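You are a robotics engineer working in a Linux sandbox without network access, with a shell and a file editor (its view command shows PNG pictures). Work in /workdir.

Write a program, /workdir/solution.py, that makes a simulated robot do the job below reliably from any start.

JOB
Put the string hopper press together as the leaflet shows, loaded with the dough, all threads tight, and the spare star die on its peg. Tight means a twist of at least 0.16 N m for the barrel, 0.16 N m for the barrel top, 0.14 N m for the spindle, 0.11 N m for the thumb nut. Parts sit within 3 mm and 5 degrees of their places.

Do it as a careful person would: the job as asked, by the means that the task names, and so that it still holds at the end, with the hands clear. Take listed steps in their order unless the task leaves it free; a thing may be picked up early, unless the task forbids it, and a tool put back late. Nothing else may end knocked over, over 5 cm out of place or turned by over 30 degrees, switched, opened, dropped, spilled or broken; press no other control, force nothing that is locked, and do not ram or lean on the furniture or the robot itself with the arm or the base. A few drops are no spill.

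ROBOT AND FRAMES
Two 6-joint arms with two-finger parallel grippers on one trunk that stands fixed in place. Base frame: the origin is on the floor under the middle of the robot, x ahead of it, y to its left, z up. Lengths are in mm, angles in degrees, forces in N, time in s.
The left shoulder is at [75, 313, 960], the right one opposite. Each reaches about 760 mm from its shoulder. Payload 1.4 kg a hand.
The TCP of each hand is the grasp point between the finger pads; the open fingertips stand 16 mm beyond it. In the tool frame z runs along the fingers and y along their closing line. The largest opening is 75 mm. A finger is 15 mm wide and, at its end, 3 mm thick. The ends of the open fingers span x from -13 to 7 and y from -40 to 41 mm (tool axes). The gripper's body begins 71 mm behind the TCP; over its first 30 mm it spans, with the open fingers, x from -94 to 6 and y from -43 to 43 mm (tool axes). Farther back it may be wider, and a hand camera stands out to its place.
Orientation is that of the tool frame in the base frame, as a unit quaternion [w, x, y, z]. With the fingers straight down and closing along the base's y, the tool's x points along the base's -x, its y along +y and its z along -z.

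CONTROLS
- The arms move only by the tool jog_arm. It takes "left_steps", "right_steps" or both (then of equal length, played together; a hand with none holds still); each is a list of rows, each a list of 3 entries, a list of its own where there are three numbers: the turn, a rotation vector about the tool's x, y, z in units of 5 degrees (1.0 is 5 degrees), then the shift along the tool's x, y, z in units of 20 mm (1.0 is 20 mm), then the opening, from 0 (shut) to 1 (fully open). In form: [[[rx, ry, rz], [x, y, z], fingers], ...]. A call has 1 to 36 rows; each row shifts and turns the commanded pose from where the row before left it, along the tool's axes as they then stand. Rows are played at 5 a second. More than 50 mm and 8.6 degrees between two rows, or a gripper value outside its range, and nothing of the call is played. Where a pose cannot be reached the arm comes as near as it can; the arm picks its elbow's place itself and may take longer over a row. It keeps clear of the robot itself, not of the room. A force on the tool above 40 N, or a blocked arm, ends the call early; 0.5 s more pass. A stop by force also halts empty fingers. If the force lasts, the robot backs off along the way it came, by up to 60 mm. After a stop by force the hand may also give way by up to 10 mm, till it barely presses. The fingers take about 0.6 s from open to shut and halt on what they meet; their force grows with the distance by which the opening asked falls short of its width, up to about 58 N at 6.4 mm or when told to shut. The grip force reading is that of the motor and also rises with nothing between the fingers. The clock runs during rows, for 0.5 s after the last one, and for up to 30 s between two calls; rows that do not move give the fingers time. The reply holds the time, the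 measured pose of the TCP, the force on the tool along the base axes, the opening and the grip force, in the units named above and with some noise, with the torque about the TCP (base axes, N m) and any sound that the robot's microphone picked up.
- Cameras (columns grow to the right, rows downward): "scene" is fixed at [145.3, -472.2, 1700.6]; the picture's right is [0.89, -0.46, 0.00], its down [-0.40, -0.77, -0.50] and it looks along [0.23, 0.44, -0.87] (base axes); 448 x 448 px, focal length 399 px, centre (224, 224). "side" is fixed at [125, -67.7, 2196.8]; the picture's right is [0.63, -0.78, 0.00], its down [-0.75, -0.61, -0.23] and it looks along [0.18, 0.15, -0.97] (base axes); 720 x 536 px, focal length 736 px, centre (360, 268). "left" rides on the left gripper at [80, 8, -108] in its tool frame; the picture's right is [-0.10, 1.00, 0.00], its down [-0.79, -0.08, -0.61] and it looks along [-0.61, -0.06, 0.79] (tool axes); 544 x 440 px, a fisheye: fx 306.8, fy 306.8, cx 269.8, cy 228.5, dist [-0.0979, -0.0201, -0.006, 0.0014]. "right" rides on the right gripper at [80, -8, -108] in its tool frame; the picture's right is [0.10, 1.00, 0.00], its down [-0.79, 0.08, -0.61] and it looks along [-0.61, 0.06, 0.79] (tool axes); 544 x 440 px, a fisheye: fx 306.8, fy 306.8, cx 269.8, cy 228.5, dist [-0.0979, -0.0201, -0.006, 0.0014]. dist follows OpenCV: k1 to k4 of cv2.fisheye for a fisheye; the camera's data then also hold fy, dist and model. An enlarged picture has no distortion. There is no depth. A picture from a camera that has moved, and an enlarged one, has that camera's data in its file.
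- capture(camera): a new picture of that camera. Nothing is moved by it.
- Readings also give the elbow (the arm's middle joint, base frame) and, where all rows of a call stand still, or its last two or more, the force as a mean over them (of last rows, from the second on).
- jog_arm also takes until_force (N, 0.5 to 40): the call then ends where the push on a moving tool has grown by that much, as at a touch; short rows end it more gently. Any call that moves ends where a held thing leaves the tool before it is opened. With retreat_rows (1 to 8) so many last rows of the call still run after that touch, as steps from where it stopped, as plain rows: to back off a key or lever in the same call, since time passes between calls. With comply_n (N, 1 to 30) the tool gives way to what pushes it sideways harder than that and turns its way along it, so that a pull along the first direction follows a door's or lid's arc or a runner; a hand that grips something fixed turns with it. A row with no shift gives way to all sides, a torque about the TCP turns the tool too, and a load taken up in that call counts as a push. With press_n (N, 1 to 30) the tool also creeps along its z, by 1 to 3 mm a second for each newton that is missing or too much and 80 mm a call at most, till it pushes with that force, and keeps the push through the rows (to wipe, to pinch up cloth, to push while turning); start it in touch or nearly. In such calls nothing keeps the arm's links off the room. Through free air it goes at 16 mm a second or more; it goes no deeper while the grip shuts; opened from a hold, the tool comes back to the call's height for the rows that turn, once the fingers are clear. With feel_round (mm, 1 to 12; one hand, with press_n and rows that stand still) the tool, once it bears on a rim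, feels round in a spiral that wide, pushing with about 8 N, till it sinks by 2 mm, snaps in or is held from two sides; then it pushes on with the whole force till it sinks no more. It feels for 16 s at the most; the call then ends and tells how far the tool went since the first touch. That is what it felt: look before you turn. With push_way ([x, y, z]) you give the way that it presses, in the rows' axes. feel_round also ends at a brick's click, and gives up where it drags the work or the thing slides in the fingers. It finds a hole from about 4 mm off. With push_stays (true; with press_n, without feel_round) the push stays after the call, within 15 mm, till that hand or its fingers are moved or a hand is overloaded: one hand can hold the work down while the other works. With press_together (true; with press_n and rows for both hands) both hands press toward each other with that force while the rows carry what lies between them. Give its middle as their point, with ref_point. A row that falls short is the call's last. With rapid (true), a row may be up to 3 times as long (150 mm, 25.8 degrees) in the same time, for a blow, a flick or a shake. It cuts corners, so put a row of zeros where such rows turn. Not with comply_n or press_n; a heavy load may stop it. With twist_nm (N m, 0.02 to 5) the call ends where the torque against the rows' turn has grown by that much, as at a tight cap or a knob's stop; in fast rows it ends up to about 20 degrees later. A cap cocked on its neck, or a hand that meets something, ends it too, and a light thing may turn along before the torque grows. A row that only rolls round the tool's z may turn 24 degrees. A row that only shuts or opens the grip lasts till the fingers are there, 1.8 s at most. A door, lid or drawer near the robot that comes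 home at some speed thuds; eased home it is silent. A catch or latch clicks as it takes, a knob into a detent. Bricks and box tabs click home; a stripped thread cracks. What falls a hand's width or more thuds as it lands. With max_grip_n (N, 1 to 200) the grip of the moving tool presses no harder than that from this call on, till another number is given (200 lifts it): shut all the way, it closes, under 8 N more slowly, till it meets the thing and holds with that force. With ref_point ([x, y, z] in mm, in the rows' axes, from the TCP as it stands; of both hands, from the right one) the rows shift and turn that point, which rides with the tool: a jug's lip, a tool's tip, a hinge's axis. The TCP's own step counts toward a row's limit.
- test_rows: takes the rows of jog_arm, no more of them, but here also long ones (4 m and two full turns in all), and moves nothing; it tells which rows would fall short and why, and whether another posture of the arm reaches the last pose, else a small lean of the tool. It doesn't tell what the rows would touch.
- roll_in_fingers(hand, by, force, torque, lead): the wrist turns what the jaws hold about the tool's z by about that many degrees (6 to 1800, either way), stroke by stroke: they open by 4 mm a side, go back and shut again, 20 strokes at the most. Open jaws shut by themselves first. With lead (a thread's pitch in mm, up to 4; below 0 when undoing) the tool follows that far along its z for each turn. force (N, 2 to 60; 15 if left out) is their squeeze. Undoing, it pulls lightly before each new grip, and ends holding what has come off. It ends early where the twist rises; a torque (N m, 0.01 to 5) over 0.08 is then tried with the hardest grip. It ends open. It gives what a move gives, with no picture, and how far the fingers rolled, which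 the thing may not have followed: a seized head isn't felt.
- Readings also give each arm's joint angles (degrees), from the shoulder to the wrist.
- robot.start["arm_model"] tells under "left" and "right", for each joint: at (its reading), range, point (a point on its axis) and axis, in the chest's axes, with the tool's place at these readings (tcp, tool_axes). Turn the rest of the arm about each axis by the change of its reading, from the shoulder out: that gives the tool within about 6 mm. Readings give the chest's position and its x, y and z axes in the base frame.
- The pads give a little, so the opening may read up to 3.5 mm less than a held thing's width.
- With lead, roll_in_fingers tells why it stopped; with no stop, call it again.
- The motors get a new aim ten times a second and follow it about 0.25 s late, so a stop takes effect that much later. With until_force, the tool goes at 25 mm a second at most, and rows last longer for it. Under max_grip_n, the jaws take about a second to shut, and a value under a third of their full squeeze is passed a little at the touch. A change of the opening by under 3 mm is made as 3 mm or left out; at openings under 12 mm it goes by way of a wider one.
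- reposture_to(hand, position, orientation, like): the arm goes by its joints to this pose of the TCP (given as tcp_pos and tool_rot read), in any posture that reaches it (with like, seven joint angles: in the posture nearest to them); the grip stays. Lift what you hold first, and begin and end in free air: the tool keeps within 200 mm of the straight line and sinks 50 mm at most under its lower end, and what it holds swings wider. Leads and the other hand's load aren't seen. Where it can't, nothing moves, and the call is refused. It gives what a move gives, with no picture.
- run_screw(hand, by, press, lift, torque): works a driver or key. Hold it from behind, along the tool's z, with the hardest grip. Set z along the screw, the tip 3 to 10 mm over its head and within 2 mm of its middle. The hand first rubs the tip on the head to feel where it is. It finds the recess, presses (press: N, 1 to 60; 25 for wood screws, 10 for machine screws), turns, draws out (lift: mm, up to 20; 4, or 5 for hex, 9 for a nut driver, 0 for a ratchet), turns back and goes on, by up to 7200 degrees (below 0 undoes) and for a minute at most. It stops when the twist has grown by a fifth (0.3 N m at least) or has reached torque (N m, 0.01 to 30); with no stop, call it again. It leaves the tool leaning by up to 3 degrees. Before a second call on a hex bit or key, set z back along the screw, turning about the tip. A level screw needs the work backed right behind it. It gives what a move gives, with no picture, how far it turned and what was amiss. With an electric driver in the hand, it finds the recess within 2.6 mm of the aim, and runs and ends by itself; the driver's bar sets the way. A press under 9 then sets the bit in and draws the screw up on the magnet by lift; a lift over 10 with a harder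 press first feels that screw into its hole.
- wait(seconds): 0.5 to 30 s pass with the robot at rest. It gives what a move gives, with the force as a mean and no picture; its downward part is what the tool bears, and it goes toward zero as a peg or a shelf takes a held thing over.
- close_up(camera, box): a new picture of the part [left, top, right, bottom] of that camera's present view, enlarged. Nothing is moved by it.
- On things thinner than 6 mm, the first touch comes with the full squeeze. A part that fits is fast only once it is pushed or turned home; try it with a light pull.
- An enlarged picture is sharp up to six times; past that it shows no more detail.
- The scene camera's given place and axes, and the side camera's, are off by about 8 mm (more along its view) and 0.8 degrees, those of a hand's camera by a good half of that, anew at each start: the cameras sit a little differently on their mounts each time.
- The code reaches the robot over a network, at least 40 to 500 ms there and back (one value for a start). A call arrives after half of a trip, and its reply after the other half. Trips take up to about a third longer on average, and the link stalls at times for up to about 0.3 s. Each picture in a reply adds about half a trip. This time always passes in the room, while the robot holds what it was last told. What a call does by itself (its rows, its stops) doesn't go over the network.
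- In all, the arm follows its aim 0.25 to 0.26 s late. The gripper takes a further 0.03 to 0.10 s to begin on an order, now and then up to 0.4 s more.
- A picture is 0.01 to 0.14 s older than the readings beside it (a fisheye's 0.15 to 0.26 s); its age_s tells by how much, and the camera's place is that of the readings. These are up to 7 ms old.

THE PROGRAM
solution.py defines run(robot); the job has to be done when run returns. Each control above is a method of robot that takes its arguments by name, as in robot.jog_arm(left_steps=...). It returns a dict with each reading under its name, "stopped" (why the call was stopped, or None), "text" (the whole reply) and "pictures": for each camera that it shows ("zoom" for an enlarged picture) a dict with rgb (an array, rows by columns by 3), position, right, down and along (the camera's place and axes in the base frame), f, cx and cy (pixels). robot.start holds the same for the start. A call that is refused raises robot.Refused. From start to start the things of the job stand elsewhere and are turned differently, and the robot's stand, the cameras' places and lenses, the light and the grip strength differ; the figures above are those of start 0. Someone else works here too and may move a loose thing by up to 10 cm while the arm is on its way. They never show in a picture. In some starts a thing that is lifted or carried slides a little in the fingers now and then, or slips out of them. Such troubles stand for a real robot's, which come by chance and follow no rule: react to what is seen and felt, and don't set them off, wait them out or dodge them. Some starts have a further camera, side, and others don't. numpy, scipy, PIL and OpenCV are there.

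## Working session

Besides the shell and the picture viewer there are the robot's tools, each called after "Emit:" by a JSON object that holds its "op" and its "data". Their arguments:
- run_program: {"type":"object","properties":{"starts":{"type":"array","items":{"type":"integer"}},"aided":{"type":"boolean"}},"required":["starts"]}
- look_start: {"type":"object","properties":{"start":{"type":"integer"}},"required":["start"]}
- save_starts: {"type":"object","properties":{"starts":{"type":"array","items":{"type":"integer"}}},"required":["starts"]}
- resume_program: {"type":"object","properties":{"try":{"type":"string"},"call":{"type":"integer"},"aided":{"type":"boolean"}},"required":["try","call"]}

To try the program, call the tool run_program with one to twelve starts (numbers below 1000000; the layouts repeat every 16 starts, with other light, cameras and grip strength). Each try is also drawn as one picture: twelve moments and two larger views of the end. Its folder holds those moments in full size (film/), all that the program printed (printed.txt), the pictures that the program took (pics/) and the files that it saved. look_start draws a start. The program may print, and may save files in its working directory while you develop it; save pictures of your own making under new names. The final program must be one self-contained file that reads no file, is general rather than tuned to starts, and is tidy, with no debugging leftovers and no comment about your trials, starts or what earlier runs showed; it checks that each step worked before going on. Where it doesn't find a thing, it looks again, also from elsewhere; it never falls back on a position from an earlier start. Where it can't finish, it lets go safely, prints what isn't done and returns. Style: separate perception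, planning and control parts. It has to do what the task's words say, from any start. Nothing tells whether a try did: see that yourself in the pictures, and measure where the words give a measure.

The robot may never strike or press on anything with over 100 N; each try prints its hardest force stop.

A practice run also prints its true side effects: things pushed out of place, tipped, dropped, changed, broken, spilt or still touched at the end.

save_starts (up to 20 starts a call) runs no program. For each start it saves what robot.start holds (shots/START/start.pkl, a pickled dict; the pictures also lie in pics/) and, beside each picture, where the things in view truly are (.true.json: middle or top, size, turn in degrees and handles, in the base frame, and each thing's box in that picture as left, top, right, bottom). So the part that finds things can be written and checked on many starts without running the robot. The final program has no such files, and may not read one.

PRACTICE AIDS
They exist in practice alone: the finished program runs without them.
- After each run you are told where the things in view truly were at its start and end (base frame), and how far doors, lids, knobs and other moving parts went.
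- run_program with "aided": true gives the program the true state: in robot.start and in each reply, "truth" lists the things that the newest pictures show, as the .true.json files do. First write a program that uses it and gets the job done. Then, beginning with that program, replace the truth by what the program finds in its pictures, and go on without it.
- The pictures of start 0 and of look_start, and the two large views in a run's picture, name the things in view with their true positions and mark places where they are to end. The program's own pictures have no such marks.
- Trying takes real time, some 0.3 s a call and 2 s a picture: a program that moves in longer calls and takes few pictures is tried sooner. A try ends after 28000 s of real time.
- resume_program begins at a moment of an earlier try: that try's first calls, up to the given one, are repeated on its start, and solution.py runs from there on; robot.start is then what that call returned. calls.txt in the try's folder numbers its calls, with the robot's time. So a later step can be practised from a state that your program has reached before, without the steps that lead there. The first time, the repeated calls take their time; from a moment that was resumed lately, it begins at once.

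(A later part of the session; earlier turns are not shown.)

```bash
cd /workdir; sed -n 316,346p src/60_job.py; cat src/40_plan.py
```

```text
        arm.set_gap(arm.grip.width + 10)
        self.back_out(arm)

    # Bringing it to its seat

    def over_seat(self, kind, level):
        """The point over a part's seat at this height from the table."""
        return apply(self.world.stand, (*kind.seat[:2], level))

    def level(self, arm):
        """The height of the held part's underside from the table."""
        return arm.load().position[2] - self.world.table

    def bring(self, arm):
        """Carries the part to some way over its mouth. Returns the hand's bearing there."""
        world, kind = self.world, arm.held
        tilt = hand_tilt(carrying_pose(arm, arm.load().position, hand_yaw(arm.tool)))
        for _ in range(3):
            point = self.over_seat(kind, kind.mouth + RISE)
            yaw = plan_seating(world, arm, kind, tilt)[1]
            if yaw is None:
                break
            self.travel(arm, reach(arm, carrying_pose(arm, point, yaw)))
            self.see_press(arm, around(self.over_seat(kind, kind.mouth - 20), 70))
            if self.has_strayed():
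                raise Trouble("the stand has been moved")
            if norm(self.over_seat(kind, kind.mouth + RISE) - point) < 8:
                world.tried.append((point, yaw))
                return yaw
        raise Trouble(f"the {kind.name} cannot be brought to its place")



# ======================================================================
# Planning: postures, grasps and paths
# ======================================================================

STRAIGHT_ELBOW, BENT_ELBOW, STEADY_ELBOW = 20.0, 50.0, 75.0
TILTS, STEEP_TILTS = range(-40, 50, 5), range(-65, 75, 5)
TRAVEL_ROOM = 30.0
LONGEST_STROKE = 150.0
RISE = 15.0         # how far over its mouth a part is brought before it is lined up


@dataclass
class Grasp:
    """How a hand is to take a loose part."""

    arm: "Arm"
    grip: Grip
    yaw: float
    tilt: float
    release: tuple = None       # the place, bearing and tilt, if the part is to be set down again


def hand_pose(tip, yaw, tilt, roll=0.0):
    """The tool's pose with the fingertips at a point, tilted from down toward the bearing yaw."""
    axes = rotation((0, 0, yaw)) @ rotation((0, 180 - tilt, 0)) @ rotation((roll, 0, 0))
    return pose(tip - axes @ FINGERTIP, axes)


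def hand_yaw(tool):
    return bearing(tool[:3, 1]) - 90


def hand_tilt(tool):
    return np.degrees(np.arctan2(tool[:3, 2] @ heading(hand_yaw(tool)), -tool[2, 2]))


def backed(tool, distance):
    """The tool's pose drawn back along its fingers."""
    return shifted(tool, -distance * tool[:3, 2])


def outward(arm, point):
    return bearing(point - arm.foot)


def reach(arm, tool, near=None, margin=3.0):
    """Joint angles for a pose of the tool that keep a margin to the limits, or None."""
    low, high = arm.chain.low + margin, arm.chain.high - margin
    low[2] = max(low[2], STRAIGHT_ELBOW + 2 * margin)
    if near is None:
        swing = np.sign(arm.chain.axes[0, 2]) * outward(arm, tool[:3, 3])
        near = np.array([swing, 35, 85, 50, 90, 0.0])
    return solve_joints(arm.forward, tool, near, low, high)


def clearance(world, arm, joints, gap, without=None, tips=True):
    """The least room between the arm with its load and the table, its things or the trunk."""
    tool, _, places, _ = arm.forward(joints)
    balls = hand_balls(5 * round(gap / 5))
    balls = balls if tips else balls[balls[:, 2] < 4]
    fingers = tool[:3, 2]
    motor = places[4] + 25 * unit(np.cross(fingers, np.cross(places[4] - places[5], fingers)))
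    points = np.vstack([apply(tool, balls[:, :3]), np.linspace(places[2], places[4], 5), motor])
    radii = np.r_[balls[:, 3], [45] * 5, 44]
    if arm.held and tips:
        corners = np.vstack(Group(arm.held.shapes, tool @ arm.hold).hulls())[::2]
        points, radii = np.vstack([points, corners]), np.r_[radii, np.zeros(len(corners))]
    room = min((points[:, 2] - radii).min() - world.table - TRAY_FLOOR,
               (TRUNK.distance(points) - radii).min(), 60)
    for body in world.obstacles(without):
        near = np.linalg.norm(points[:, :2] - body.position[:2], axis=1) - radii < 130 + room
        if near.any():
            room = min(room, (body.distance(points[near]) - radii[near]).min())
    return room


def straight_path(arm, goal, step=15.0, whole=True):
    """Joint angles that take the hand along a straight line to a pose, or as far as it can go."""
    start, joints, path = arm.tool, arm.joints, []
    twist = difference(goal, start)
    count = 1 + int(max(norm(twist[:3]) / step, norm(twist[3:]) / 8))
    for share in np.arange(1, count + 1) / count:
        joints = reach(arm, nudged(start, share * twist), joints, margin=0.5)
        if joints is None and (whole or not path):
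            raise Trouble("a pose is out of reach")
        if joints is None:
            break
        path.append(joints)
    return path


def raised(arm, joints, height):
    """The posture with the hand lifted as far toward a height as it goes, drawn in if need be."""
    tool = arm.forward(joints)[0]
    inward = -heading(outward(arm, tool[:3, 3]))
    for rise, drawn in product(np.arange(height - tool[2, 3], 0, -40), range(0, 200, 20)):
        posture = reach(arm, shifted(tool, UP * rise + inward * drawn), joints)
        if posture is not None:
            return posture
    return joints


def free_path(world, arm, goal):
    """Joint angles that lead to the goal posture over the things on the table.

    Near its two ends, which may lie close to something, the path needs less room.
    """
    gap = max(arm.gap, arm.asked_gap)
    ends = np.array([arm.forward(joints)[0][:3, 3] for joints in (arm.joints, goal)])
    rooms = np.array([clearance(world, arm, joints, gap) - 2 for joints in (arm.joints, goal)])

    def spare_room(joints):
        aside = np.linalg.norm(arm.forward(joints)[0][:2, 3] - ends[:, :2], axis=1)
        return clearance(world, arm, joints, gap) - min(TRAVEL_ROOM, *(rooms + 0.6 * aside))

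    best = (-np.inf, [goal])
    for height in np.r_[0, np.arange(ends[:, 2].min() + 25, world.table + 380, 25)]:
        path = [*(raised(arm, end, height) for end in (arm.joints, goal) if height), goal]
        spare = np.inf
        for a, b in zip([arm.joints, *path], path):
            for joints in np.linspace(a, b, 3 + int(np.abs(b - a).max() / 2.5))[1:-1]:
                if spare > best[0]:
                    spare = min(spare, spare_room(joints))
        if spare >= 0:
            return path
        best = max(best, (spare, path), key=lambda item: item[0])
    if best[0] < 12 - TRAVEL_ROOM:
        raise Trouble("there is no free way for the arm")
    return best[1]


def vantage(world, arm, point, distance, turn=0.0, tilt=10.0, roll=0.0, below=10.0):
    """A posture in which the camera sees a point from a distance, clear of the fingertips."""
    eye = arm.mount[:3, 3]
    sight = rotation((0, below, 0)) @ unit(FINGERTIP - eye)
    for more in range(0, 45, 5):
        for share in (1.0, 0.6):
            yaw = outward(arm, point) + turn * share
            tool = hand_pose(np.zeros(3), yaw, tilt + more, roll * share)
            tool = shifted(tool, point - apply(tool, eye + sight * distance))
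            joints = reach(arm, tool, margin=5)
            if joints is not None and clearance(world, arm, joints, FULL_GAP) > 40:
                return joints
    return None


def rate_posture(world, arm, tip, yaw, tilt, gap, rise, without=None, roll=0.0):
    """What it costs to work at a point with this hand pose, coming from rise mm above.

    At the press, where no part is left out, the fine work wants the elbow bent further.
    """
    tool = hand_pose(tip, yaw, tilt, roll)
    joints = reach(arm, tool, margin=6)
    if joints is None:
        return np.inf
    above = reach(arm, shifted(tool, UP * rise), joints, 4)
    if above is None:
        return np.inf
    room = clearance(world, arm, joints, gap, without, tips=False)
    stretch = max(BENT_ELBOW - min(joints[2], above[2]), 0)
    stretch += 0.5 * max(STEADY_ELBOW - joints[2], 0) * (without is None)
    return np.inf if room < 3 else 1.5 * max(14 - room, 0) + 0.5 * stretch


def best_yaw(world, arm, tip, yaws, *posture):
    """The cheapest of some bearings (cost, yaw) for the hand, its posture's cost included.

    Bearings that have been tried at this place cost more.
    """
    tried = np.array([yaw for place, yaw in world.tried if norm((place - tip)[:2]) < 20])
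    best = (np.inf, None)
    for cost, yaw in sorted(yaws):
        cost += 8 * np.exp(-(wrap(tried - yaw) / 20) ** 2).sum()
        if cost < best[0]:
            best = min(best, (cost + rate_posture(world, arm, tip, yaw, *posture), yaw),
                       key=lambda item: item[0])
    return best


def rate_yaws(arm, point, yaws=None):
    """These bearings, or all, each with a cost for turning the hand from straight out."""
    straight = outward(arm, point)
    yaws = straight + np.arange(-105, 106, 15) if yaws is None else yaws
    return [(0.08 * abs(wrap(yaw - straight)), yaw) for yaw in yaws]


def grip_on(kind, frame):
    return kind.waist if has_fallen(frame) else kind.grip


def hover_height(kind, grip):
    """How far from its grip the hand waits before it comes down on a part."""
    if grip is kind.waist:
        return min(kind.radius, kind.height) + 25
    return max(kind.height - grip.height + 15, 28)


def lean_toward(frame, yaw):
    """How far a part leans toward a bearing. The hand's tilt must grow by that to right it."""
    return np.degrees(np.arctan2(frame[:3, 2] @ heading(yaw), frame[2, 2]))


def crosswise(kind, frame):
    """The bearing that the hand must have, or have reversed, to grip a part; None if any does."""
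    if kind is HANDLE:
        return yaw_of(frame)
    return bearing(frame[:3, 2]) if abs(frame[2, 2]) < 0.99 else None


def grasp_pose(kind, frame, grip, yaw, tilt):
    """The tool's pose for gripping a loose part, from about this bearing."""
    across = crosswise(kind, frame)
    yaw = yaw if across is None else yaw + wrap(across - yaw, 180)
    height = grip.height if has_fallen(frame) else grip.height_at(tilt + lean_toward(frame, yaw))
    tool = hand_pose(apply(frame, (grip.along, 0, height)), yaw, tilt, grip.roll)
    return backed(tool, -7) if has_fallen(frame) else tool


def stances(arm, kind, frame):
    """The ways to face a loose part: bearings with their costs, and its lean toward them."""
    point, across = frame[:3, 3], crosswise(kind, frame)
    if across is None:
        leans = (-180, 180) if has_fallen(frame) else (0,)
        return [(rate_yaws(arm, point), lean) for lean in leans]
    leans = [(yaw, lean_toward(frame, yaw)) for yaw in (across, across + 180)]
    leans += [(yaw, lean - 360 * np.sign(lean)) for yaw, lean in leans if abs(lean) > 160]
    return [(rate_yaws(arm, point, [yaw]), lean) for yaw, lean in leans]


def remoteness(arm, frame):
    """The cost of working far from the shoulder, where the hand's pose is known less well."""
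    return 0.05 * norm((arm.foot - frame[:3, 3])[:2])


def rate_grasp(world, arm, kind, grip, yaws, tilt):
    """The cheapest of some bearings for gripping a loose part with this tilt, after its cost."""
    tip = apply(grasp_pose(kind, world.loose[kind], grip, yaws[0][1], tilt), FINGERTIP)
    rise = hover_height(kind, grip)
    return best_yaw(world, arm, tip, yaws, tilt, grip.opening, rise, kind, grip.roll)


def plan_seating(world, arm, kind, tilt):
    """The cost and the bearing of the hand for bringing a part to its seat."""
    tip = apply(world.stand, (*kind.seat[:2], kind.release + kind.grip.height_at(tilt)))
    if kind is HANDLE:
        square = yaw_of(world.stand @ world.fitted[SPINDLE])
        yaws = rate_yaws(arm, tip, square + np.arange(0, 360, 90))
    elif kind.pitch:
        # The hand comes wound back, with as long a first stroke before it as it can have.
        yaws = [(0.12 * (60 - back), outward(arm, tip) + back) for back in range(60, 10, -10)]
    else:
        yaws = rate_yaws(arm, tip)
    if kind is STAR_DIE:    # The ring should not stand between the camera and the peg.
        rim, press = tip + circles(kind.radius)[::3] + UP * RISE, world.press()
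        eyes = [apply(hand_pose(tip + UP * RISE, yaw, tilt), arm.mount[:3, 3]) for _, yaw in yaws]
        yaws = [(cost + 40 * press.hides(rim, eye).mean(), yaw)
                for (cost, yaw), eye in zip(yaws, eyes)]
    rise = RISE + kind.mouth - kind.release
    return best_yaw(world, arm, tip, yaws, tilt, kind.grip.width + 8, rise)


def rate_seating(world, arm, kind, tilt):
    """The cost of seating a part, which is higher if a slightly crooked grasp would prevent it."""
    cost = plan_seating(world, arm, kind, tilt)[0]
    return cost + 8 * (cost < np.inf and plan_seating(world, arm, kind, tilt - 4)[1] is None)


def plan_grasp(world, arms, kind):
    """A grasp in which a loose part can be brought straight to its seat, or None.

    The spindle cannot be stood up on the tray, so the hand may bring it at a steeper tilt.
    """
    frame, steepest, best = world.loose[kind], 70 if kind is SPINDLE else 46, (np.inf, None)
    grip = grip_on(kind, frame)
    for arm in sorted(arms, key=lambda arm: remoteness(arm, frame)):
        far = remoteness(arm, frame)
        for yaws, lean in stances(arm, kind, frame):
            for tilt in sorted(TILTS, key=lambda tilt: abs(tilt + lean - kind.tilt)):
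                cost = far + 0.4 * abs(tilt + lean - kind.tilt)
                if cost < best[0] and -3 < tilt + lean < steepest:
                    cost += rate_seating(world, arm, kind, tilt + lean)
                    if cost < best[0]:
                        more, yaw = rate_grasp(world, arm, kind, grip, yaws, tilt)
                        if cost + more < best[0]:
                            best = cost + more, Grasp(arm, grip, yaw, tilt)
    return best[1]


def plan_nudge(world, arms, aside):
    """The arm, its bearing and its tilt for closing the fingers over the ring from a side."""
    tip, plans = apply(world.stand, UP * RING_TOP), []
    for arm, tilt in product(arms, range(0, 50, 10)):
        yaws = [(cost + 40 * abs(np.cos(np.radians(yaw - aside))), yaw)
                for cost, yaw in rate_yaws(arm, tip)]
        cost, yaw = best_yaw(world, arm, tip, yaws, tilt, FULL_GAP, 30)
        plans.append((cost + 0.6 * tilt, (arm, yaw, tilt)))
    cost, plan = min(plans, key=lambda item: item[0])
    if cost == np.inf:
        raise Trouble("the ring is out of reach")
    return plan


def release_options(world, arm, kind):
    """Places, bearings and tilts at which the hand can let go of a fallen part, with their costs.

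    At a steep tilt the hand has to stay a little higher. The handle is set on one end beside
    the place, and tips over onto it toward the hand.
    """
    lift, options = UP * (kind.radius - 4), []
    places = sorted(world.level_places(kind), key=lambda place: norm(place - arm.foot))[:2]
    for place, turn, tilt in product(places, (-105, -75, 0, 75, 105), STEEP_TILTS):
        yaw = outward(arm, place) + turn
        if kind is HANDLE:
            half = kind.radius * np.sign(tilt) * heading(yaw)
            if not world.has_room(kind, np.linspace(place - half, place + half, 9)):
                continue
            place = place + 0.8 * half
        for drop in (-3, 9, 21):
            cost = rate_posture(world, arm, place + lift + UP * drop, yaw, tilt, FULL_GAP, 35, kind)
            if cost < np.inf:
                options.append((cost + 25 * drop / kind.radius, (place + UP * drop, yaw, tilt)))
    return options


def rate_release(arm, kind, place, yaw, lean):
    """What it costs to let go of a part that leans so far toward the bearing yaw.

    Best of all it comes to stand. Else it should lie with its head across the arm's line and
    a little toward the robot, from where the hand can turn it farthest.
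    """
    if kind is HANDLE:
        return 0.25 * abs(lean) if abs(lean) < 82 else np.inf
    tipping = np.degrees(np.arctan2(kind.radius, kind.height / 2))
    if abs(lean) < 0.85 * tipping and not kind.holder:
        return 0.7 * abs(lean)
    head = abs(wrap(yaw + 180 * (lean < 0) - outward(arm, place)))
    return min(60 + 0.5 * rest + 2 * abs(abs(lean) - rest) + 0.5 * abs(head - 105)
               for rest in kind.leans)


def plan_righting(world, arms, kind):
    """A grasp in which a fallen part can be set down better than it lies, or None."""
    frame, best = world.loose[kind], (np.inf, None)
    grip = grip_on(kind, frame)
    for arm in arms:
        releases, far = release_options(world, arm, kind), remoteness(arm, frame)
        for (yaws, lean), tilt in product(stances(arm, kind, frame), STEEP_TILTS):
            cost, yaw = rate_grasp(world, arm, kind, grip, yaws, tilt)
            for more, (place, facing, final) in releases if cost < np.inf else ():
                total = far + 0.5 * (cost + more) + rate_release(arm, kind, place, facing,
                                                                 tilt + lean - final)
                if total < best[0]:
                    best = total, Grasp(arm, grip, yaw, tilt, (place, facing, final))
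    return best[1]


def plan_clearing(world, arms, kind):
    """A grasp in which a part can be moved by one of its ends to its tray's middle, or None."""
    frame, best = world.loose[kind], (np.inf, None)
    homes = sorted(world.homes.values(), key=lambda place: norm(place - frame[:3, 3]))[:3]
    places = np.vstack([np.zeros(3), circles(40)[::6]]) + np.mean(homes, 0) if homes else ()
    places = [place for place in places if norm(place - frame[:3, 3]) > 30]
    for arm, grip, tilt in product(arms, kind.ends, (10, 25, 40)):
        for yaws, _ in stances(arm, kind, frame):
            cost, yaw = rate_grasp(world, arm, kind, grip, yaws, tilt)
            cost += remoteness(arm, frame) + 0.4 * tilt + abs(grip.roll)
            for place in places if cost < best[0] else ():
                half = kind.radius * heading(yaw)
                total = cost + rate_posture(world, arm, place + UP * 4, yaw, tilt, 60, 35, kind)
                if total < best[0] and world.has_room(kind, np.linspace(-half, half, 9) + place):
                    release = place, yaw, tilt if has_fallen(frame) else None
                    best = total, Grasp(arm, grip, yaw, tilt, release)
    return best[1]


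def plan_taking(world, arms, kind):
    """A grasp of a loose part, or None. One that the fingers have twice missed is moved first."""
    planners, fallen = [plan_grasp, plan_righting], has_fallen(world.loose[kind])
    planners.insert(0 if world.misses % 3 == 2 else 2 if fallen else 1, plan_clearing)
    return next(filter(None, (planner(world, arms, kind) for planner in planners)), None)


def carrying_pose(arm, point, yaw):
    """The tool's pose that holds its part upright on a point, with the hand at a bearing."""
    tool = turned(arm.tool, -lean_of(arm.tool @ arm.hold), point)
    tool = turned(tool, UP * (yaw - hand_yaw(tool)), point)
    return shifted(tool, point - (tool @ arm.hold)[:3, 3])


def resting_pose(arm, place, yaw, tilt):
    """The tool's pose that sets its part on a place: upright, or else with this tilt."""
    if tilt is None:
        return carrying_pose(arm, place, yaw)
    tool = hand_pose(place, yaw, tilt)
    return shifted(tool, UP * (place - footing(arm.held, tool @ arm.hold)))


def stroke_range(world, arm, tool):
    """How far the hand can turn either way about the press's axis from this pose."""
    axis, limits = world.stand[:3, 3], []
    straight = wrap(outward(arm, axis) - hand_yaw(tool))
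    for step in (-5, 5):
        angle, joints = straight, reach(arm, turned(tool, UP * straight, axis))
        while joints is not None and abs(angle - straight) < LONGEST_STROKE:
            joints = reach(arm, turned(tool, UP * (angle + step), axis), joints, 9)
            angle += step * (joints is not None)
        limits.append(angle)
    return limits


def plan_strokes(world, arm, tip, wanted, hover):
    """The least tilt at which the hand can turn this far about a point, and its two end bearings.

    The less it is tilted, the truer the reading of the twist.
    """
    plans, straight = [(-np.inf, 0, 0, 0)], outward(arm, tip)
    for tilt in range(10, 50, 5):
        tool = hand_pose(tip, straight, tilt)
        if reach(arm, backed(tool, hover), margin=5) is not None:
            low, high = stroke_range(world, arm, tool)
            merit = min(high - low, wanted) - 1.5 * tilt
            plans.append((merit, tilt, straight + low, straight + high))
    _, tilt, low, high = max(plans)
    if high - low < 20:
        raise Trouble("the thread is out of reach")
    return tilt, low, high


def plan_drag(world, arms):
    """The shift over the bare table that brings the stand nearest to both arms."""
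    x, length, width, corner = PLATE
    rim = np.array(slab(x, 0, 0, length, width, corner, 3))
    rim = apply(world.stand, np.vstack([np.linspace(a, b, 1 + int(norm(b - a) / 10), endpoint=False)
                                        for a, b in zip(rim, np.roll(rim, -1, 0))]))[:, :2]
    cells = np.c_[world.cells.reshape(-1, 2), np.full(world.bare.size, world.table + 6)]
    under = (world.press().distance(cells) < 14).reshape(world.bare.shape)
    bare = cv2.morphologyEx((world.bare | under).astype(np.uint8), cv2.MORPH_CLOSE, np.ones((2, 2)))
    room = cv2.distanceTransform(bare, cv2.DIST_L2, 5) * world.CELL

    def room_at(shift):
        places = (rim + shift - world.cells[0, 0]) / world.CELL
        return pick_pixels(room, places[:, ::-1]).min()

    def cost(shift):
        ring = world.stand[:2, 3] + shift
        far = {side: norm(ring - arm.foot[:2]) for side, arm in arms.items()}
        return max(far["right"], far["left"] - 40, 400) + 0.05 * norm(shift)

    shifts = [np.array([dx, dy], float) for dx in range(-260, 1, 10) for dy in range(-120, 121, 10)]
    for shift in sorted(shifts, key=cost):
        if cost(shift) > cost(np.zeros(2)) - 15:
            break
        if all(room_at(shift * share) >= 8 + 10 * min(2 * share, 1)
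               for share in np.linspace(1, 0.1, 10)):
            return np.r_[shift, 0]
    return None
```

```bash
cd /workdir; cat src/20_models.py src/00_head.py
```

```text
# ======================================================================
# The kit and the robot. Each part has its own frame, with z up from its underside.
# ======================================================================

FULL_GAP = 75.0
PLATE = (-25.0, 183.6, 135.6, 30.0)     # middle along x, length, width, corner radius
PEG_X = -89.1                           # the stand's frame lies on the axis of its ring
RING_WIDTH, RING_TOP = 54.0, 82.0
TRAY_FLOOR = 4.0
SQUARE_MOUTH = 241.5                    # the handle's height when it meets the spindle's square


@dataclass
class Grip:
    """How the fingers hold a part."""

    width: float                # the part's width there,
    height: float               # the height of the fingertips on it,
    leeway: float = 2.0         # and how far that may be off
    squeeze: float = 40.0
    bite: float = 9.0           # how much less than the width the fingers are asked for
    floor: float = 0.0          # the height of what lies under the fingertips
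    dented: float = 0.0         # the width under which a soft part keeps a dent
    along: float = 0.0          # how far along the part's x it is gripped
    roll: float = 0.0           # how far the hand leans sideways, to reach farther

    @property
    def opening(self):
        return min(self.width + 22, FULL_GAP)

    def height_at(self, tilt):
        """The fingertips' height with the hand tilted, so that their low corners stay clear."""
        return max(self.height, self.floor + 1 + 6 * np.sin(np.radians(tilt)))


@dataclass(eq=False)
class Kind:
    """What is known of a part beforehand."""

    name: str
    shapes: list
    colours: tuple              # the colour classes that it shows
    height: float
    radius: float
    grip: Grip                  # for carrying it
    twirl: Grip = None          # for turning it down its thread
    waist: Grip = None          # for taking it when it has fallen over
    ends: tuple = ()            # for moving it if there is no room at its usual grip
    leans: tuple = ()           # the angles at which it may come to rest after a fall
    tilt: float = 10.0          # the tilt of the hand that suits it best
    weight: float = 0.0
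    period: float = 0.0         # the turn after which it looks the same; 0 if it is round
    rest: float = TRAY_FLOOR    # the height over the table at which it waits
    holder: tuple = ()          # shapes that stay behind when it is taken
    patch: tuple = ()           # the shapes that show its colour, if not all do
    pierced: bool = None        # whether the middle of its top is a hole, if that tells it apart
    seat: tuple = (0, 0, 0)     # its place in the stand's frame
    mouth: float = 0.0          # the height of its underside when it first meets the press,
    play: float = 0.8           # how far aside it may be there,
    release: float = 0.0        # and the height at which it is let go or its thread begins
    rocking: float = 3.5        # how far it may lean in its seat
    pitch: float = 0.0
    tight: float = 0.0          # the twist in N m that it needs


def stand_shapes():
    x, length, width, corner = PLATE
    levels = ((2.0, 1.4), (3.4, 0.0), (10.3, 0.0), (11.7, 1.4))
    plate = [c for z, cut in levels
             for c in slab(x, 0, z, length - 2 * cut, width - 2 * cut, corner - cut)]
    shapes = [
        Block(plate, crease=60),
        Turned([(20.4, 61), (36.03, 61), (36.03, 70), (27.02, 70), (27.02, 81.15), (26.4, 82),
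                (24.8, 82), (24.1, 81.3), (24.1, 79), (20.4, 79), (20.4, 70)], plain=(5, 7)),
        Turned([(0, 11.7), (13, 11.7), (13, 19.8), (2.7, 19.8), (2.7, 27.8), (1.45, 29.9),
                (0, 29.9)], pose((PEG_X, 0, 0)))]
    for out in map(heading, (0, 120, 240)):
        shapes += [rod(out * 55.85 + UP * 18, out * 54.4 + UP * 38, 4.2),
                   rod(out * 52.6 + UP * 46, out * 38.7 + UP * 60, 4.2),
                   Turned([(0, 11.7), (7.9, 11.7), (5.95, 16.7), (0, 16.7)], pose(out * 56.1))]
    return shapes


def handle_shapes():
    shapes = [box((-11, 11), (-10.8, 10.8), (0, 7.7))]
    shapes += [Lines(slab(0, 0, z, 9.9, 9.9, 0)) for z in (0, 7.7)]
    rounding = [(3.9 * (1 - np.sin(a)), 3.9 * (1 - np.cos(a))) for a in np.radians((0, 30, 60, 90))]
    for side in (-1, 1):
        wood = [c for rise, cut in rounding for z in (rise, 15 - rise)
                for c in slab(41 * side, 0, z, 42 - 2 * cut, 17.8 - 2 * cut, 3.9 - cut, 3)]
        shapes += [Block(wood, crease=89), box((11 * side, 20 * side), (-7, 7), (1.2, 6.7))]
    return shapes


STAND = Kind(
    "stand", stand_shapes(), ("red", "brass"), RING_TOP, 130, Grip(RING_WIDTH, 76.5, squeeze=50),
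    period=360, rest=0)
STAR_DIE = Kind(
    "star die", [disc(23.5, 0, 3)], ("pale",), 3, 23.5, Grip(47, -2.5, 1.5, 20, floor=-10),
    leans=(22,), weight=0.3, rest=14, pierced=True, seat=(PEG_X, 0, 19.8), mouth=29.9, release=21)
BRASS_DIE = Kind(
    "brass die", [disc(23.5, 0.45, 2.55)], ("brass",), 3, 23.5, Grip(47, -1.3, 1, 20, floor=-10),
    leans=(22,), tilt=0, weight=0.3, rest=14, seat=(0, 0, 79), mouth=82, release=82, rocking=1.8)
BARREL = Kind(
    "barrel",
    [Turned([(27.5, 0), (30.55, 0), (30.55, 15.1), (26.5, 18.4), (26.5, 80.8), (25.2, 82),
             (22.45, 82), (22.45, 12), (27.5, 12)], plain=(5,))],
    ("brass",), 82, 31, Grip(53.2, 52, 4), Grip(53.2, 52, 4), waist=Grip(53.2, 46), leans=(93.5,),
    weight=3.3, seat=(0, 0, 70), mouth=82, release=76, pitch=2, tight=0.16)
DOUGH = Kind(
    "dough",
    [Turned([(0, 0), (18.7, 0), (20.7, 2), (20.7, 51), (18.7, 54), (0, 54)], plain=(1, 3))],
    ("pale",), 54, 20.7, Grip(41.4, 41, 3.5, squeeze=1.8, bite=41.4, dented=33),
    waist=Grip(41.4, 27, squeeze=1.8, bite=41.4, dented=33), leans=(90,),
    weight=0.8, pierced=False, seat=(0, 0, 82), mouth=152, release=125)
PISTON = Kind(
    "piston",
    [Turned([(0, 0), (20.1, 0), (21.5, 1.4), (21.5, 8), (8, 8), (8, 24), (0, 24)], plain=(1,))],
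    ("steel",), 24, 21.5, Grip(16, 13, 2.5, 30, floor=8), waist=Grip(43, 4.7), leans=(130,),
    weight=0.5, pierced=False, seat=(0, 0, 136), mouth=152, release=138)
TOP = Kind(
    "barrel top",
    [Turned([(27, 0), (30, 0), (30, 20), (26, 24), (11, 24), (11, 36), (6.5, 36), (5.3, 34.8),
             (5.3, 10), (27, 10)], plain=(7, 8, 9))],
    ("brass",), 36, 30, Grip(22, 27, 1.5, 45, floor=24.5), Grip(60, 7, 2.5),
    waist=Grip(60, 10), leans=(90, 141, 180),
    weight=1.8, seat=(0, 0, 142), mouth=152, release=148, pitch=2, tight=0.16)
SPINDLE = Kind(
    "spindle",
    [Turned([(0, 0), (3.7, 0), (4.95, 1.3), (4.95, 60), (11.95, 60), (11.95, 72), (2.92, 72),
             (2.92, 89), (2, 90.3), (0, 90.3)], plain=(1, 3, 6, 7)),
     Block([*slab(0, 0, 72, 8.56, 8.56, 0.6, 1), *slab(0, 0, 78.9, 8.56, 8.56, 0.6, 1),
            *slab(0, 0, 79.5, 7.36, 7.36, 0)], crease=30)],
    ("steel",), 90, 12, Grip(24, 60), Grip(24, 60, squeeze=55), waist=Grip(24, 66), leans=(83,),
    weight=0.8, period=90, holder=(Turned([(6.2, 0), (11, 0), (11, 22), (6.2, 22)]),),
    patch=(Turned([(0, 70), (12, 70), (12, 72), (4, 72), (3, 90), (0, 90)]),),
    seat=(0, 0, 162), mouth=178, play=1.4, release=174, pitch=3, tight=0.14)
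HANDLE = Kind(
    "cross handle", handle_shapes(), ("wood", "pale"), 15, 63, Grip(21.6, 2, 1.2),
    waist=Grip(21.6, 2.5, 1.5, bite=21.6),
    ends=[Grip(17.8, 4 + abs(roll) / 6, 1.5, along=x, roll=roll)
          for roll in (0, -18, 18) for x in (-41, 41)],
    leans=(180,), weight=0.6, period=180, seat=(0, 0, 234), mouth=252.3, release=235.5)
NUT = Kind(
    "thumb nut", [Turned([(0, 0), (11, 0), (11, 20), (6, 24), (0, 24)])],
    ("brass",), 24, 11, Grip(22, 14, 1.5, 45), Grip(22, 13, 1.5, 60),
    waist=Grip(22, 10), leans=(90,),
    weight=0.5, seat=(0, 0, 242), mouth=252.3, release=248, pitch=1, tight=0.11)
PARTS = (STAR_DIE, BRASS_DIE, BARREL, DOUGH, PISTON, TOP, SPINDLE, HANDLE, NUT)


def has_fallen(frame):
    return frame[2, 2] < 0.7


def footing(kind, frame):
    """The point under a part's middle at the height of its lowest corner."""
    corners = np.vstack(Group(kind.shapes, frame).hulls())
    return np.r_[(corners.min(0) + corners.max(0))[:2] / 2, corners[:, 2].min()]


@cache
def held_shapes(kind, gap):
    """A part's shapes between fingers that close along its y. The dough gives in the grip."""
    if kind is not DOUGH:
        return kind.shapes
    squash = np.clip(gap / kind.grip.width, 0.7, 1)
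    ring = np.array([heading(angle) for angle in np.arange(0, 360, 7.5)]) * (1, squash, 0)
    corners = np.vstack([ring * r + UP * z for r, z in kind.shapes[0].profile if r])
    return [Block(corners, crease=30)]


FINGERTIP = np.array([0.6, 0.0, 16.0])      # the middle between the fingers' ends, in tool axes
FINGER_FRONT = 6.55
# Cuts through a finger: z, back edge inside and outside, thickness in front and at the back.
FINGER_CUTS = ((16.0, -5.3, -5.3, 2.96, 2.96), (-10.65, -28.1, -28.1, 7.14, 7.04),
               (-32.0, -42.7, -48.7, 15.6, 14.65), (-50.0, -96.0, -96.0, 23.0, 18.0),
               (-60.0, -96.0, -96.0, 23.0, 18.0))
# Balls (x, y, z, radius) round the gripper's body, its camera and the wrist.
HAND_BALLS = np.array([(x, y, -80, 22) for x in (-80, -45, -10) for y in (-42, -14, 14, 42)]
                      + [(88, y, -120, 26) for y in (-12, 12)] + [(45, 0, -135, 28)]
                      + [(-44, 0, z, 48) for z in (-130, -170, -210, -240)], float)
TRUNK = box((-80, 160), (-390, 390), (0, 900))      # with the shelf that the arms stand on


def finger_cut(index, gap, side):
    z, inner_back, outer_back, front, back = FINGER_CUTS[index]
    y = gap / 2 + 0.0246 * (FINGERTIP[2] - z)
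    return np.array([(FINGER_FRONT, side * y, z), (inner_back, side * y, z),
                     (outer_back, side * (y + back), z), (FINGER_FRONT, side * (y + front), z)])


def hand_shapes(gap):
    """The gripper as its camera sees it; only the fingers' ends are modelled closely."""
    seams = [cut[0] for cut in FINGER_CUTS[1:]]
    pieces = [[Block(np.vstack([finger_cut(i + end, gap, side) for end in (0, 1)]), 170, seams)
               for side in (-1, 1)] for i in range(len(FINGER_CUTS) - 1)]
    body = box((-100, 12), (-66, 66), (-200, -56))
    return [*pieces[0], *pieces[1], Group([*pieces[2], *pieces[3], body], blank=True)]


@cache
def hand_balls(gap):
    """Balls (x, y, z, radius) that cover the hand's surface, in tool axes."""
    points = []
    for side in (-1, 1):
        for i, rows in enumerate((6, 3, 3)):
            for share in np.arange(rows + (i == 2)) / rows:
                cut = (1 - share) * finger_cut(i, gap, side) + share * finger_cut(i + 1, gap, side)
                for a, b in (cut[:2], cut[2:]):
                    points += list(np.linspace(a, b, 2 + int(norm(a - b) / 9)))
    return np.vstack([np.c_[points, np.zeros(len(points))], HAND_BALLS])
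"""Puts the string hopper press together as its leaflet shows.

Lengths are in mm, angles in degrees, forces in N. Poses are 4 x 4 matrices; a twist is a
shift followed by a rotation vector, both along the base axes.
"""

from contextlib import suppress
from copy import copy
from dataclasses import dataclass, replace
from functools import cache, cached_property
from itertools import product

import cv2
import numpy as np
from scipy.optimize import LinearConstraint, milp
from scipy.spatial import ConvexHull, QhullError
from scipy.spatial.transform import Rotation


class Trouble(Exception):
    """A step did not work out."""


# What the calculations raise if a picture or a reading makes no sense.
MISREADINGS = (ValueError, QhullError, cv2.error)
```

```bash
cd /workdir; cat src/36_world.py
```

```text
# How a part may slip in the fingers: by how much it drops, and by how much it pivots.
SLIPS = [*((drop, pivot) for pivot in (0, -9, 9, -18, 18) for drop in (0, 7, -7)),
         *((drop, 0) for drop in (14, 21, 28))]


class World:
    """What is known of the table: the press so far, the loose parts, and the bare top."""

    CELL = 5.0

    def __init__(self, reckoner):
        self.reckoner = reckoner
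        self.fitted = {}        # the parts in the press, with their poses in the stand's frame
        self.loose = {}         # the other parts, with their poses,
        self.trust = {}         # how sure these are,
        self.sightings = []     # all places where one seemed to be,
        self.refuted = []       # and those where it turned out not to be
        self.homes = {}         # where each part was first taken from
        self.tried = []         # the places and bearings at which a hand has tried the present part
        self.misses = 0         # how often the fingers have come down on it without getting it
        axes = [np.arange(low, high, self.CELL) for low, high in WORK_AREA]
        self.cells = np.stack(np.meshgrid(*axes, indexing="ij"), -1)
        self.bare = np.zeros(self.cells.shape[:2], bool)

    @property
    def stand(self):
        return self.reckoner.stand

    @property
    def table(self):
        return self.reckoner.table

    def press(self, without=None, doubted=None):
        """The press as it stands. A doubted part hides what is behind it, but shows no edges."""
        return Group([*STAND.shapes, *(Group(kind.shapes, frame, blank=kind is doubted)
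                                       for kind, frame in self.fitted.items()
                                       if kind is not without)], self.stand)

    def others(self, without=None):
        """The loose parts, and the holders from which parts have been taken."""
        parts = [waiting(kind, frame) for kind, frame in self.loose.items() if kind is not without]
        return parts + [Group(kind.holder, pose(place))
                        for kind, place in self.homes.items() if kind.holder]

    def obstacles(self, without=None):
        return [*([] if without is STAND else [self.press(without)]), *self.others(without)]

    def map_bare_table(self, view):
        points = np.c_[self.cells.reshape(-1, 2), np.full(self.bare.size, self.table)]
        green = view.tint(points, "green") > 0.6
        steep = unit(view.eye - points)[:, 2] > 0.5
        self.bare |= (green & steep & view.shows(points)).reshape(self.bare.shape)

    def fix_hand(self, arm, view, doubted=None, slide=4.0, guess=None):
        """Finds the hand's pose against the press from a picture of it. Tells if that worked.

        If the press does not look as expected, it may have slid or turned on the table. Most of
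        it is round, so a turn has to fit clearly better to be believed.
        """
        state = arm.side, arm.joints, arm.play
        guess, enough = (self.stand, 0.82) if guess is None else (guess, 0.9)

        def fit(start, slide, doubt=False):
            press = self.press(doubted=doubted)
            spread = self.reckoner.sight_model(*state)[1]
            if doubt:
                press.pose, spread = start, spread + np.diag([8, 8, 2, 0.5, 0.5, 5]) ** 2
            return fit_edges(view, press, spread, self.others(), slide, 20 if doubt else 14, start)

        seen = best = fit(self.stand, slide)
        for turn, slide in ((0, 4), (0, 20), (-12, 10), (12, 10), (-24, 10), (24, 10)):
            if best.support < enough:
                other = fit(nudged(guess, np.r_[0, 0, 0, UP * turn]), slide, doubt=True)
                if other.support > best.support + 0.007 * abs(turn):
                    best = other
        if best.support > max(seen.support + 0.06, 0.7):
            self.reckoner.allow_for(*state, best.pose)
            seen = fit(best.pose, 0)
        if seen.support > 0.7:
            self.reckoner.take_in(*state, seen)
            arm.place_view(view)
        return seen.support > 0.7

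    def grounding(self, view, kind, frame):
        """How surely a part stands on a tray or the table, and is not one of the leaflet's."""
        middle = np.r_[footing(kind, frame)[:2], self.table + TRAY_FLOOR]
        points = middle + circles(kind.radius + 8, kind.radius + 16)
        points = points[view.shows(points)
                        & ~Group([waiting(kind, frame), self.press()]).hides(points, view.eye)]
        return ramp(view.tint(points, "green", "dark").mean(), 0.2, 0.5) if len(points) > 7 else 1

    def sight(self, view, kind, upset):
        """All places in a picture at which a part may be."""
        return [Sighting(kind, righted(frame), score * self.grounding(view, kind, frame))
                for score, frame in search(view, kind, self.table, upset)]

    def fix_part(self, view, kind, slide=10.0):
        """Finds a loose part's exact pose from a close picture. Tells if it is there."""
        expected = waiting(kind, self.loose[kind])
        rocking = 0.4 if expected.pose[2, 2] == 1 else 4
        turning = 5 if kind.period > 90 or has_fallen(expected.pose) else 0.01
        spread = (slide, slide, 0.6 * slide, rocking, rocking, turning)
        seen = fit_in_depth(view, expected, spread, self.obstacles(kind), slide, 0.85)
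        if kind is HANDLE:      # It looks much the same when it lies upside down.
            overturned = waiting(kind, expected.pose @ pose(UP * kind.height, (180, 0, 0)))
            other = fit_in_depth(view, overturned, spread, self.obstacles(kind), slide, 0.85)
            seen = max(seen, other, key=lambda fit: fit.support + 0.04 * has_fallen(fit.pose))
        # From close by, polished steel shows the colours of its surroundings.
        coloured = ("steel" in kind.colours or slide < 5
                    or match_colour(view, kind, Group([], seen.pose), 2)[0] > 0.2)
        there = (seen.support > (0.55 if coloured else 0.8)
                 and (slide < 5 or self.grounding(view, kind, seen.pose) > 0.3))
        if there:
            self.restore(kind, righted(seen.pose))
        return there

    def fix_height(self, view, kind):
        """Checks how far down its thread a part has come. Tells if it stands on the axis."""
        body = Group(kind.shapes, self.stand @ self.fitted[kind])
        seen = fit_edges(view, body, (0.3, 0.3, 3, 0.3, 0.3, 0.01), [self.press(kind)], reach=14)
        level = seen.pose[2, 3] - self.table
        if seen.support > 0.55 and abs(level - self.fitted[kind][2, 3]) > 0.8:
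            self.fitted[kind][2, 3] = level - 0.3
        return seen.support > 0.55

    def find_in_seat(self, view, kind):
        """Where a part lies in its seat or on the press, or None; and whether it is seated."""
        seat = self.stand @ self.fitted[kind]
        if kind is DOUGH:
            return None, self.holds_dough(view)
        turning, press = 5 if kind is HANDLE else 0.01, [self.press(kind)]
        seen = fit_edges(view, Group(kind.shapes, seat), (1.5, 1.5, 3, 2, 2, turning), press, 0, 20)
        if not bears_out(view, kind, seen, 0.55, 0):
            levels = np.linspace(kind.seat[2], kind.mouth, 3) + self.table
            bodies = [Group(kind.shapes, pose((*seat[:2, 3], z), seat[:3, :3])) for z in levels]
            fits = [fit_edges(view, body, (10, 10, 2, 8, 8, turning), press, slide, 20)
                    for body in bodies for slide in (8, 25)]
            fits = [fit for fit in fits if bears_out(view, kind, fit, 0.7, 0.3)
                    and fit.pose[2, 3] > levels[0] - 4]
            if not fits:
                return None, False
            seen = max(fits, key=lambda fit: fit.support)
        miss, sight = difference(seen.pose, seat), unit(seat[:3, 3] - view.eye)
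        return seen.pose, (norm(np.cross(sight, miss[:3])) < 1.8 and abs(sight @ miss[:3]) < 4
                           and norm(miss[3:5]) < kind.rocking)

    def holds_dough(self, view):
        """Whether the dough's top shows deep in the barrel, with bare wall above it."""
        top, shares = DOUGH.seat[2] + DOUGH.height, []
        for radius, level in ((12, top), (22, top + 9)):
            points = apply(self.stand, circles(radius) + UP * level)
            points = points[view.shows(points) & ~self.press(DOUGH).hides(points, view.eye)]
            if len(points) < 4:
                return False
            shares.append(view.tint(points, "pale").mean())
        return shares[0] > 0.5 > shares[1]

    def fix_square(self, view):
        """Finds how the spindle's square is turned, by the bearing of its level edges."""
        frame = fit_edges(view, Group(SPINDLE.shapes[:1], self.stand @ self.fitted[SPINDLE]),
                          (2, 2, 2, 0.3, 0.3, 0.01), slide=3, reach=10).pose
        square, stud = (view.silhouette(Group([disc(*size)], frame))
                        for size in ((6, 71.5, 79), (3.8, 79.5, 95)))
        pixels = np.argwhere(square > stud)[:, ::-1].astype(float)
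        slopes = np.stack([view.sample(pixels + step, 1.4) - view.sample(pixels - step, 1.4)
                           for step in np.eye(2)], 1).sum(2)
        here, along = (view.on_level(pixels + step, frame[2, 3] + 76)
                       for step in (0, unit(slopes[:, ::-1] * (1, -1))))
        bearings = bearing((along - here).T)
        # Upright edges look like level ones that run along the line of sight.
        across = np.abs(wrap(bearings - bearing(frame[:3, 3] - view.eye), 180)) > 30
        weights = np.linalg.norm(slopes, axis=1) * across
        yaw = max(np.arange(0, 90, 0.5),
                  key=lambda yaw: weights @ np.exp(-(wrap(bearings - yaw, 90) / 3.5) ** 2))
        self.fitted[SPINDLE] = upright(*SPINDLE.seat, yaw - yaw_of(self.stand))

    def find_stand(self, *views):
        """Searches pictures for the stand. Returns the pose that it seems to have, or None."""
        press = replace(STAND, shapes=self.press().shapes)
        for view in views:
            score, frame = search_stand(view, press, self.table)
            if score > 0.45:
                return frame
        return None

    def find_parts(self, view, upset=None):
        """Searches a picture for all loose parts, of which one may have fallen over."""
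        for old in self.sightings:
            if norm(old.middle - view.eye) < 480 and view.shows(around(old.middle, 30)).all():
                old.score *= 0.7
        for kind in (kind for kind in PARTS if kind not in self.fitted):
            for new in self.sight(view, kind, kind is upset):
                new.score *= 1 - 0.6 * ramp(norm(new.pose[:3, 3] - view.eye), 430, 750)
                new.score *= 0.6 ** sum(map(new.repeats, self.refuted))
                same = [new, *filter(new.repeats, self.sightings)]
                self.sightings = [other for other in self.sightings if other not in same]
                self.sightings.append(max(same, key=lambda other: other.score))
        self.weigh_sightings()

    def examine(self, view, kind, upset=None):
        """Searches an enlarged picture of where a part seems to be, which bears that out or not."""
        found = [new for new in self.sight(view, kind, kind is upset) if new.score > SURE]
        if found:
            self.sightings = [other for other in self.sightings if other.kind is not kind]
            self.sightings.append(max(found, key=lambda new: new.score))
        else:
            self.refute(kind)
        self.weigh_sightings()

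    def weigh_sightings(self):
        """Settles on the likeliest place for each loose part."""
        press = self.press()
        self.sightings = [other for other in self.sightings if other.score > 0.2
                          and press.distance([other.middle])[0] > min(0.6 * other.kind.radius, 9)]
        chosen = best_reading(self.sightings)
        self.loose = {sighting.kind: sighting.pose for sighting in chosen}
        self.trust = {sighting.kind: sighting.score for sighting in chosen}

    def knows(self, kind):
        return kind in self.loose and self.trust[kind] > SURE

    def refute(self, kind):
        """A part is not where it was thought to be."""
        self.refuted.append(Sighting(kind, self.loose.pop(kind)))
        self.sightings = [other for other in self.sightings if not other.repeats(self.refuted[-1])]

    def rethink(self, view, kind):
        """A close picture does not show a part as expected. It may lie there another way up."""
        expected = Sighting(kind, self.loose[kind])
        self.refute(kind)
        found = [new for new in self.sight(view, kind, True)
                 if new.score > 0.7 and new.pose[:3, 2] @ expected.pose[:3, 2] < 0.98
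                 and norm(new.middle - expected.middle) < 35]
        if found:
            self.restore(kind, max(found, key=lambda new: new.score).pose)

    def remove(self, kind):
        """A part has been taken from the table. Returns where it was."""
        taken, self.misses = Sighting(kind, self.loose.pop(kind)), 0
        self.sightings = [other for other in self.sightings if not other.excludes(taken)]
        self.homes.setdefault(kind, footing(kind, taken.pose))
        return taken.pose

    def level_places(self, kind):
        """Places on the trays that are known to be level, since parts have stood there."""
        return [place for other, place in self.homes.items()
                if not other.holder and (other is kind or other.rest == TRAY_FLOOR)]

    def has_room(self, kind, points):
        """Whether a part could lie along these points, clear of the other things."""
        return Group(self.obstacles(kind)).distance(points).min() > 20

    def off_seat(self, kind):
        return self.loose[kind][:3, 3] - apply(self.stand, kind.seat)

    def suppose_seated(self, kind):
        """A part may have got into its seat by chance, which is still to be checked."""
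        if kind in self.loose:
            self.remove(kind)
        self.fitted[kind] = upright(*kind.seat)

    def unseat(self, kind, place):
        """A part is not in its seat: it is higher on its thread, lies near by, or is gone."""
        seat = self.fitted.pop(kind)
        if place is not None:
            miss = difference(place, self.stand @ seat)
            if kind.pitch and norm(miss[:2]) < 3 and norm(miss[3:5]) < 6:
                self.fitted[kind] = shifted(seat, UP * miss[2])
            else:
                self.restore(kind, righted(place))

    def restore(self, kind, frame):
        """A loose part is surely at this pose: it has been set down or seen from close by."""
        self.loose[kind], self.trust[kind] = frame, 1.0
        self.sightings = [other for other in self.sightings if other.kind is not kind]
        self.sightings.append(Sighting(kind, frame))


def bears_out(view, kind, seen, edges, colour):
    """Whether a fit of a part on the press shows these shares of its edges and of its colour.

    The ring has much the same edges as the brass die, which must therefore show more of both.
    """
    if kind is BRASS_DIE:
        edges = colour = 0.85
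    inside = view.silhouette(Group(kind.shapes, seen.pose))
    return seen.support > edges and cv2.mean(view.colour(*kind.colours), inside)[0] >= colour


def fit_camera_mount(arm, view):
    """Corrects the camera's place on the hand by where it shows the fingers. Tells if it could."""
    hand, view.screens = view.screens[0], []
    about_camera = carry_twist(view.eye, hand.position)
    spread = about_camera @ np.diag([3, 3, 3, 0.3, 0.3, 0.3]) ** 2 @ about_camera.T
    seen = fit_in_depth(view, hand, spread, (), 12, 0.92)
    if seen.support > 0.8:
        arm.mount = inverse(seen.pose) @ view.pose
    arm.place_view(view)
    return seen.support > 0.8


def fit_hold(arm, view, obstacles=()):
    """Finds how the part sits in the fingers, also after it has slid. Tells if it could."""
    shapes, tip = view.screens.pop().shapes, apply(arm.tool, FINGERTIP)

    def fit(frame, spread, slide, reach):
        axes = carry_twist(tip, frame[:3, 3]) @ np.kron(np.eye(2), arm.tool[:3, :3])
        covariance = axes @ np.diag(np.square(spread)) @ axes.T
        return fit_edges(view, Group(shapes, frame), covariance, obstacles, slide, reach)

    def merit(seen):
        return seen.support - 0.004 * norm(difference(seen.pose, expected))

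    expected = arm.tool @ arm.first_hold
    seen = best = fit(expected, (1.5, 1, 1.5, 1, 2, 2), 3, 14)
    for drop, pivot in SLIPS:
        if merit(best) < 0.85 and drop < max(arm.held.height - arm.grip.height, 8):
            start = turned(shifted(expected, -UP * drop), pivot * arm.tool[:3, 1], tip)
            best = max(best, fit(start, (4, 1.5, 4, 1.5, 5, 2), 6, 20), key=merit)
    if merit(best) > merit(seen) + 0.05:
        seen = fit(best.pose, (4, 1.5, 4, 1.5, 5, 2), 0, 10)
        arm.first_hold = inverse(arm.tool) @ seen.pose
    if seen.support > 0.45:
        arm.hold = inverse(arm.tool) @ seen.pose
    arm.place_view(view)
    return seen.support > 0.45


def righted(frame):
    """The pose set quite upright if it leans no more than may be a fault of the fit."""
    return upright(*frame[:3, 3], yaw_of(frame)) if norm(lean_of(frame)) < 5 else frame


def around(point, radius):
    """Points that span a ball, for a picture to take in."""
    return point + radius * np.vstack([np.eye(3), -np.eye(3)])
```

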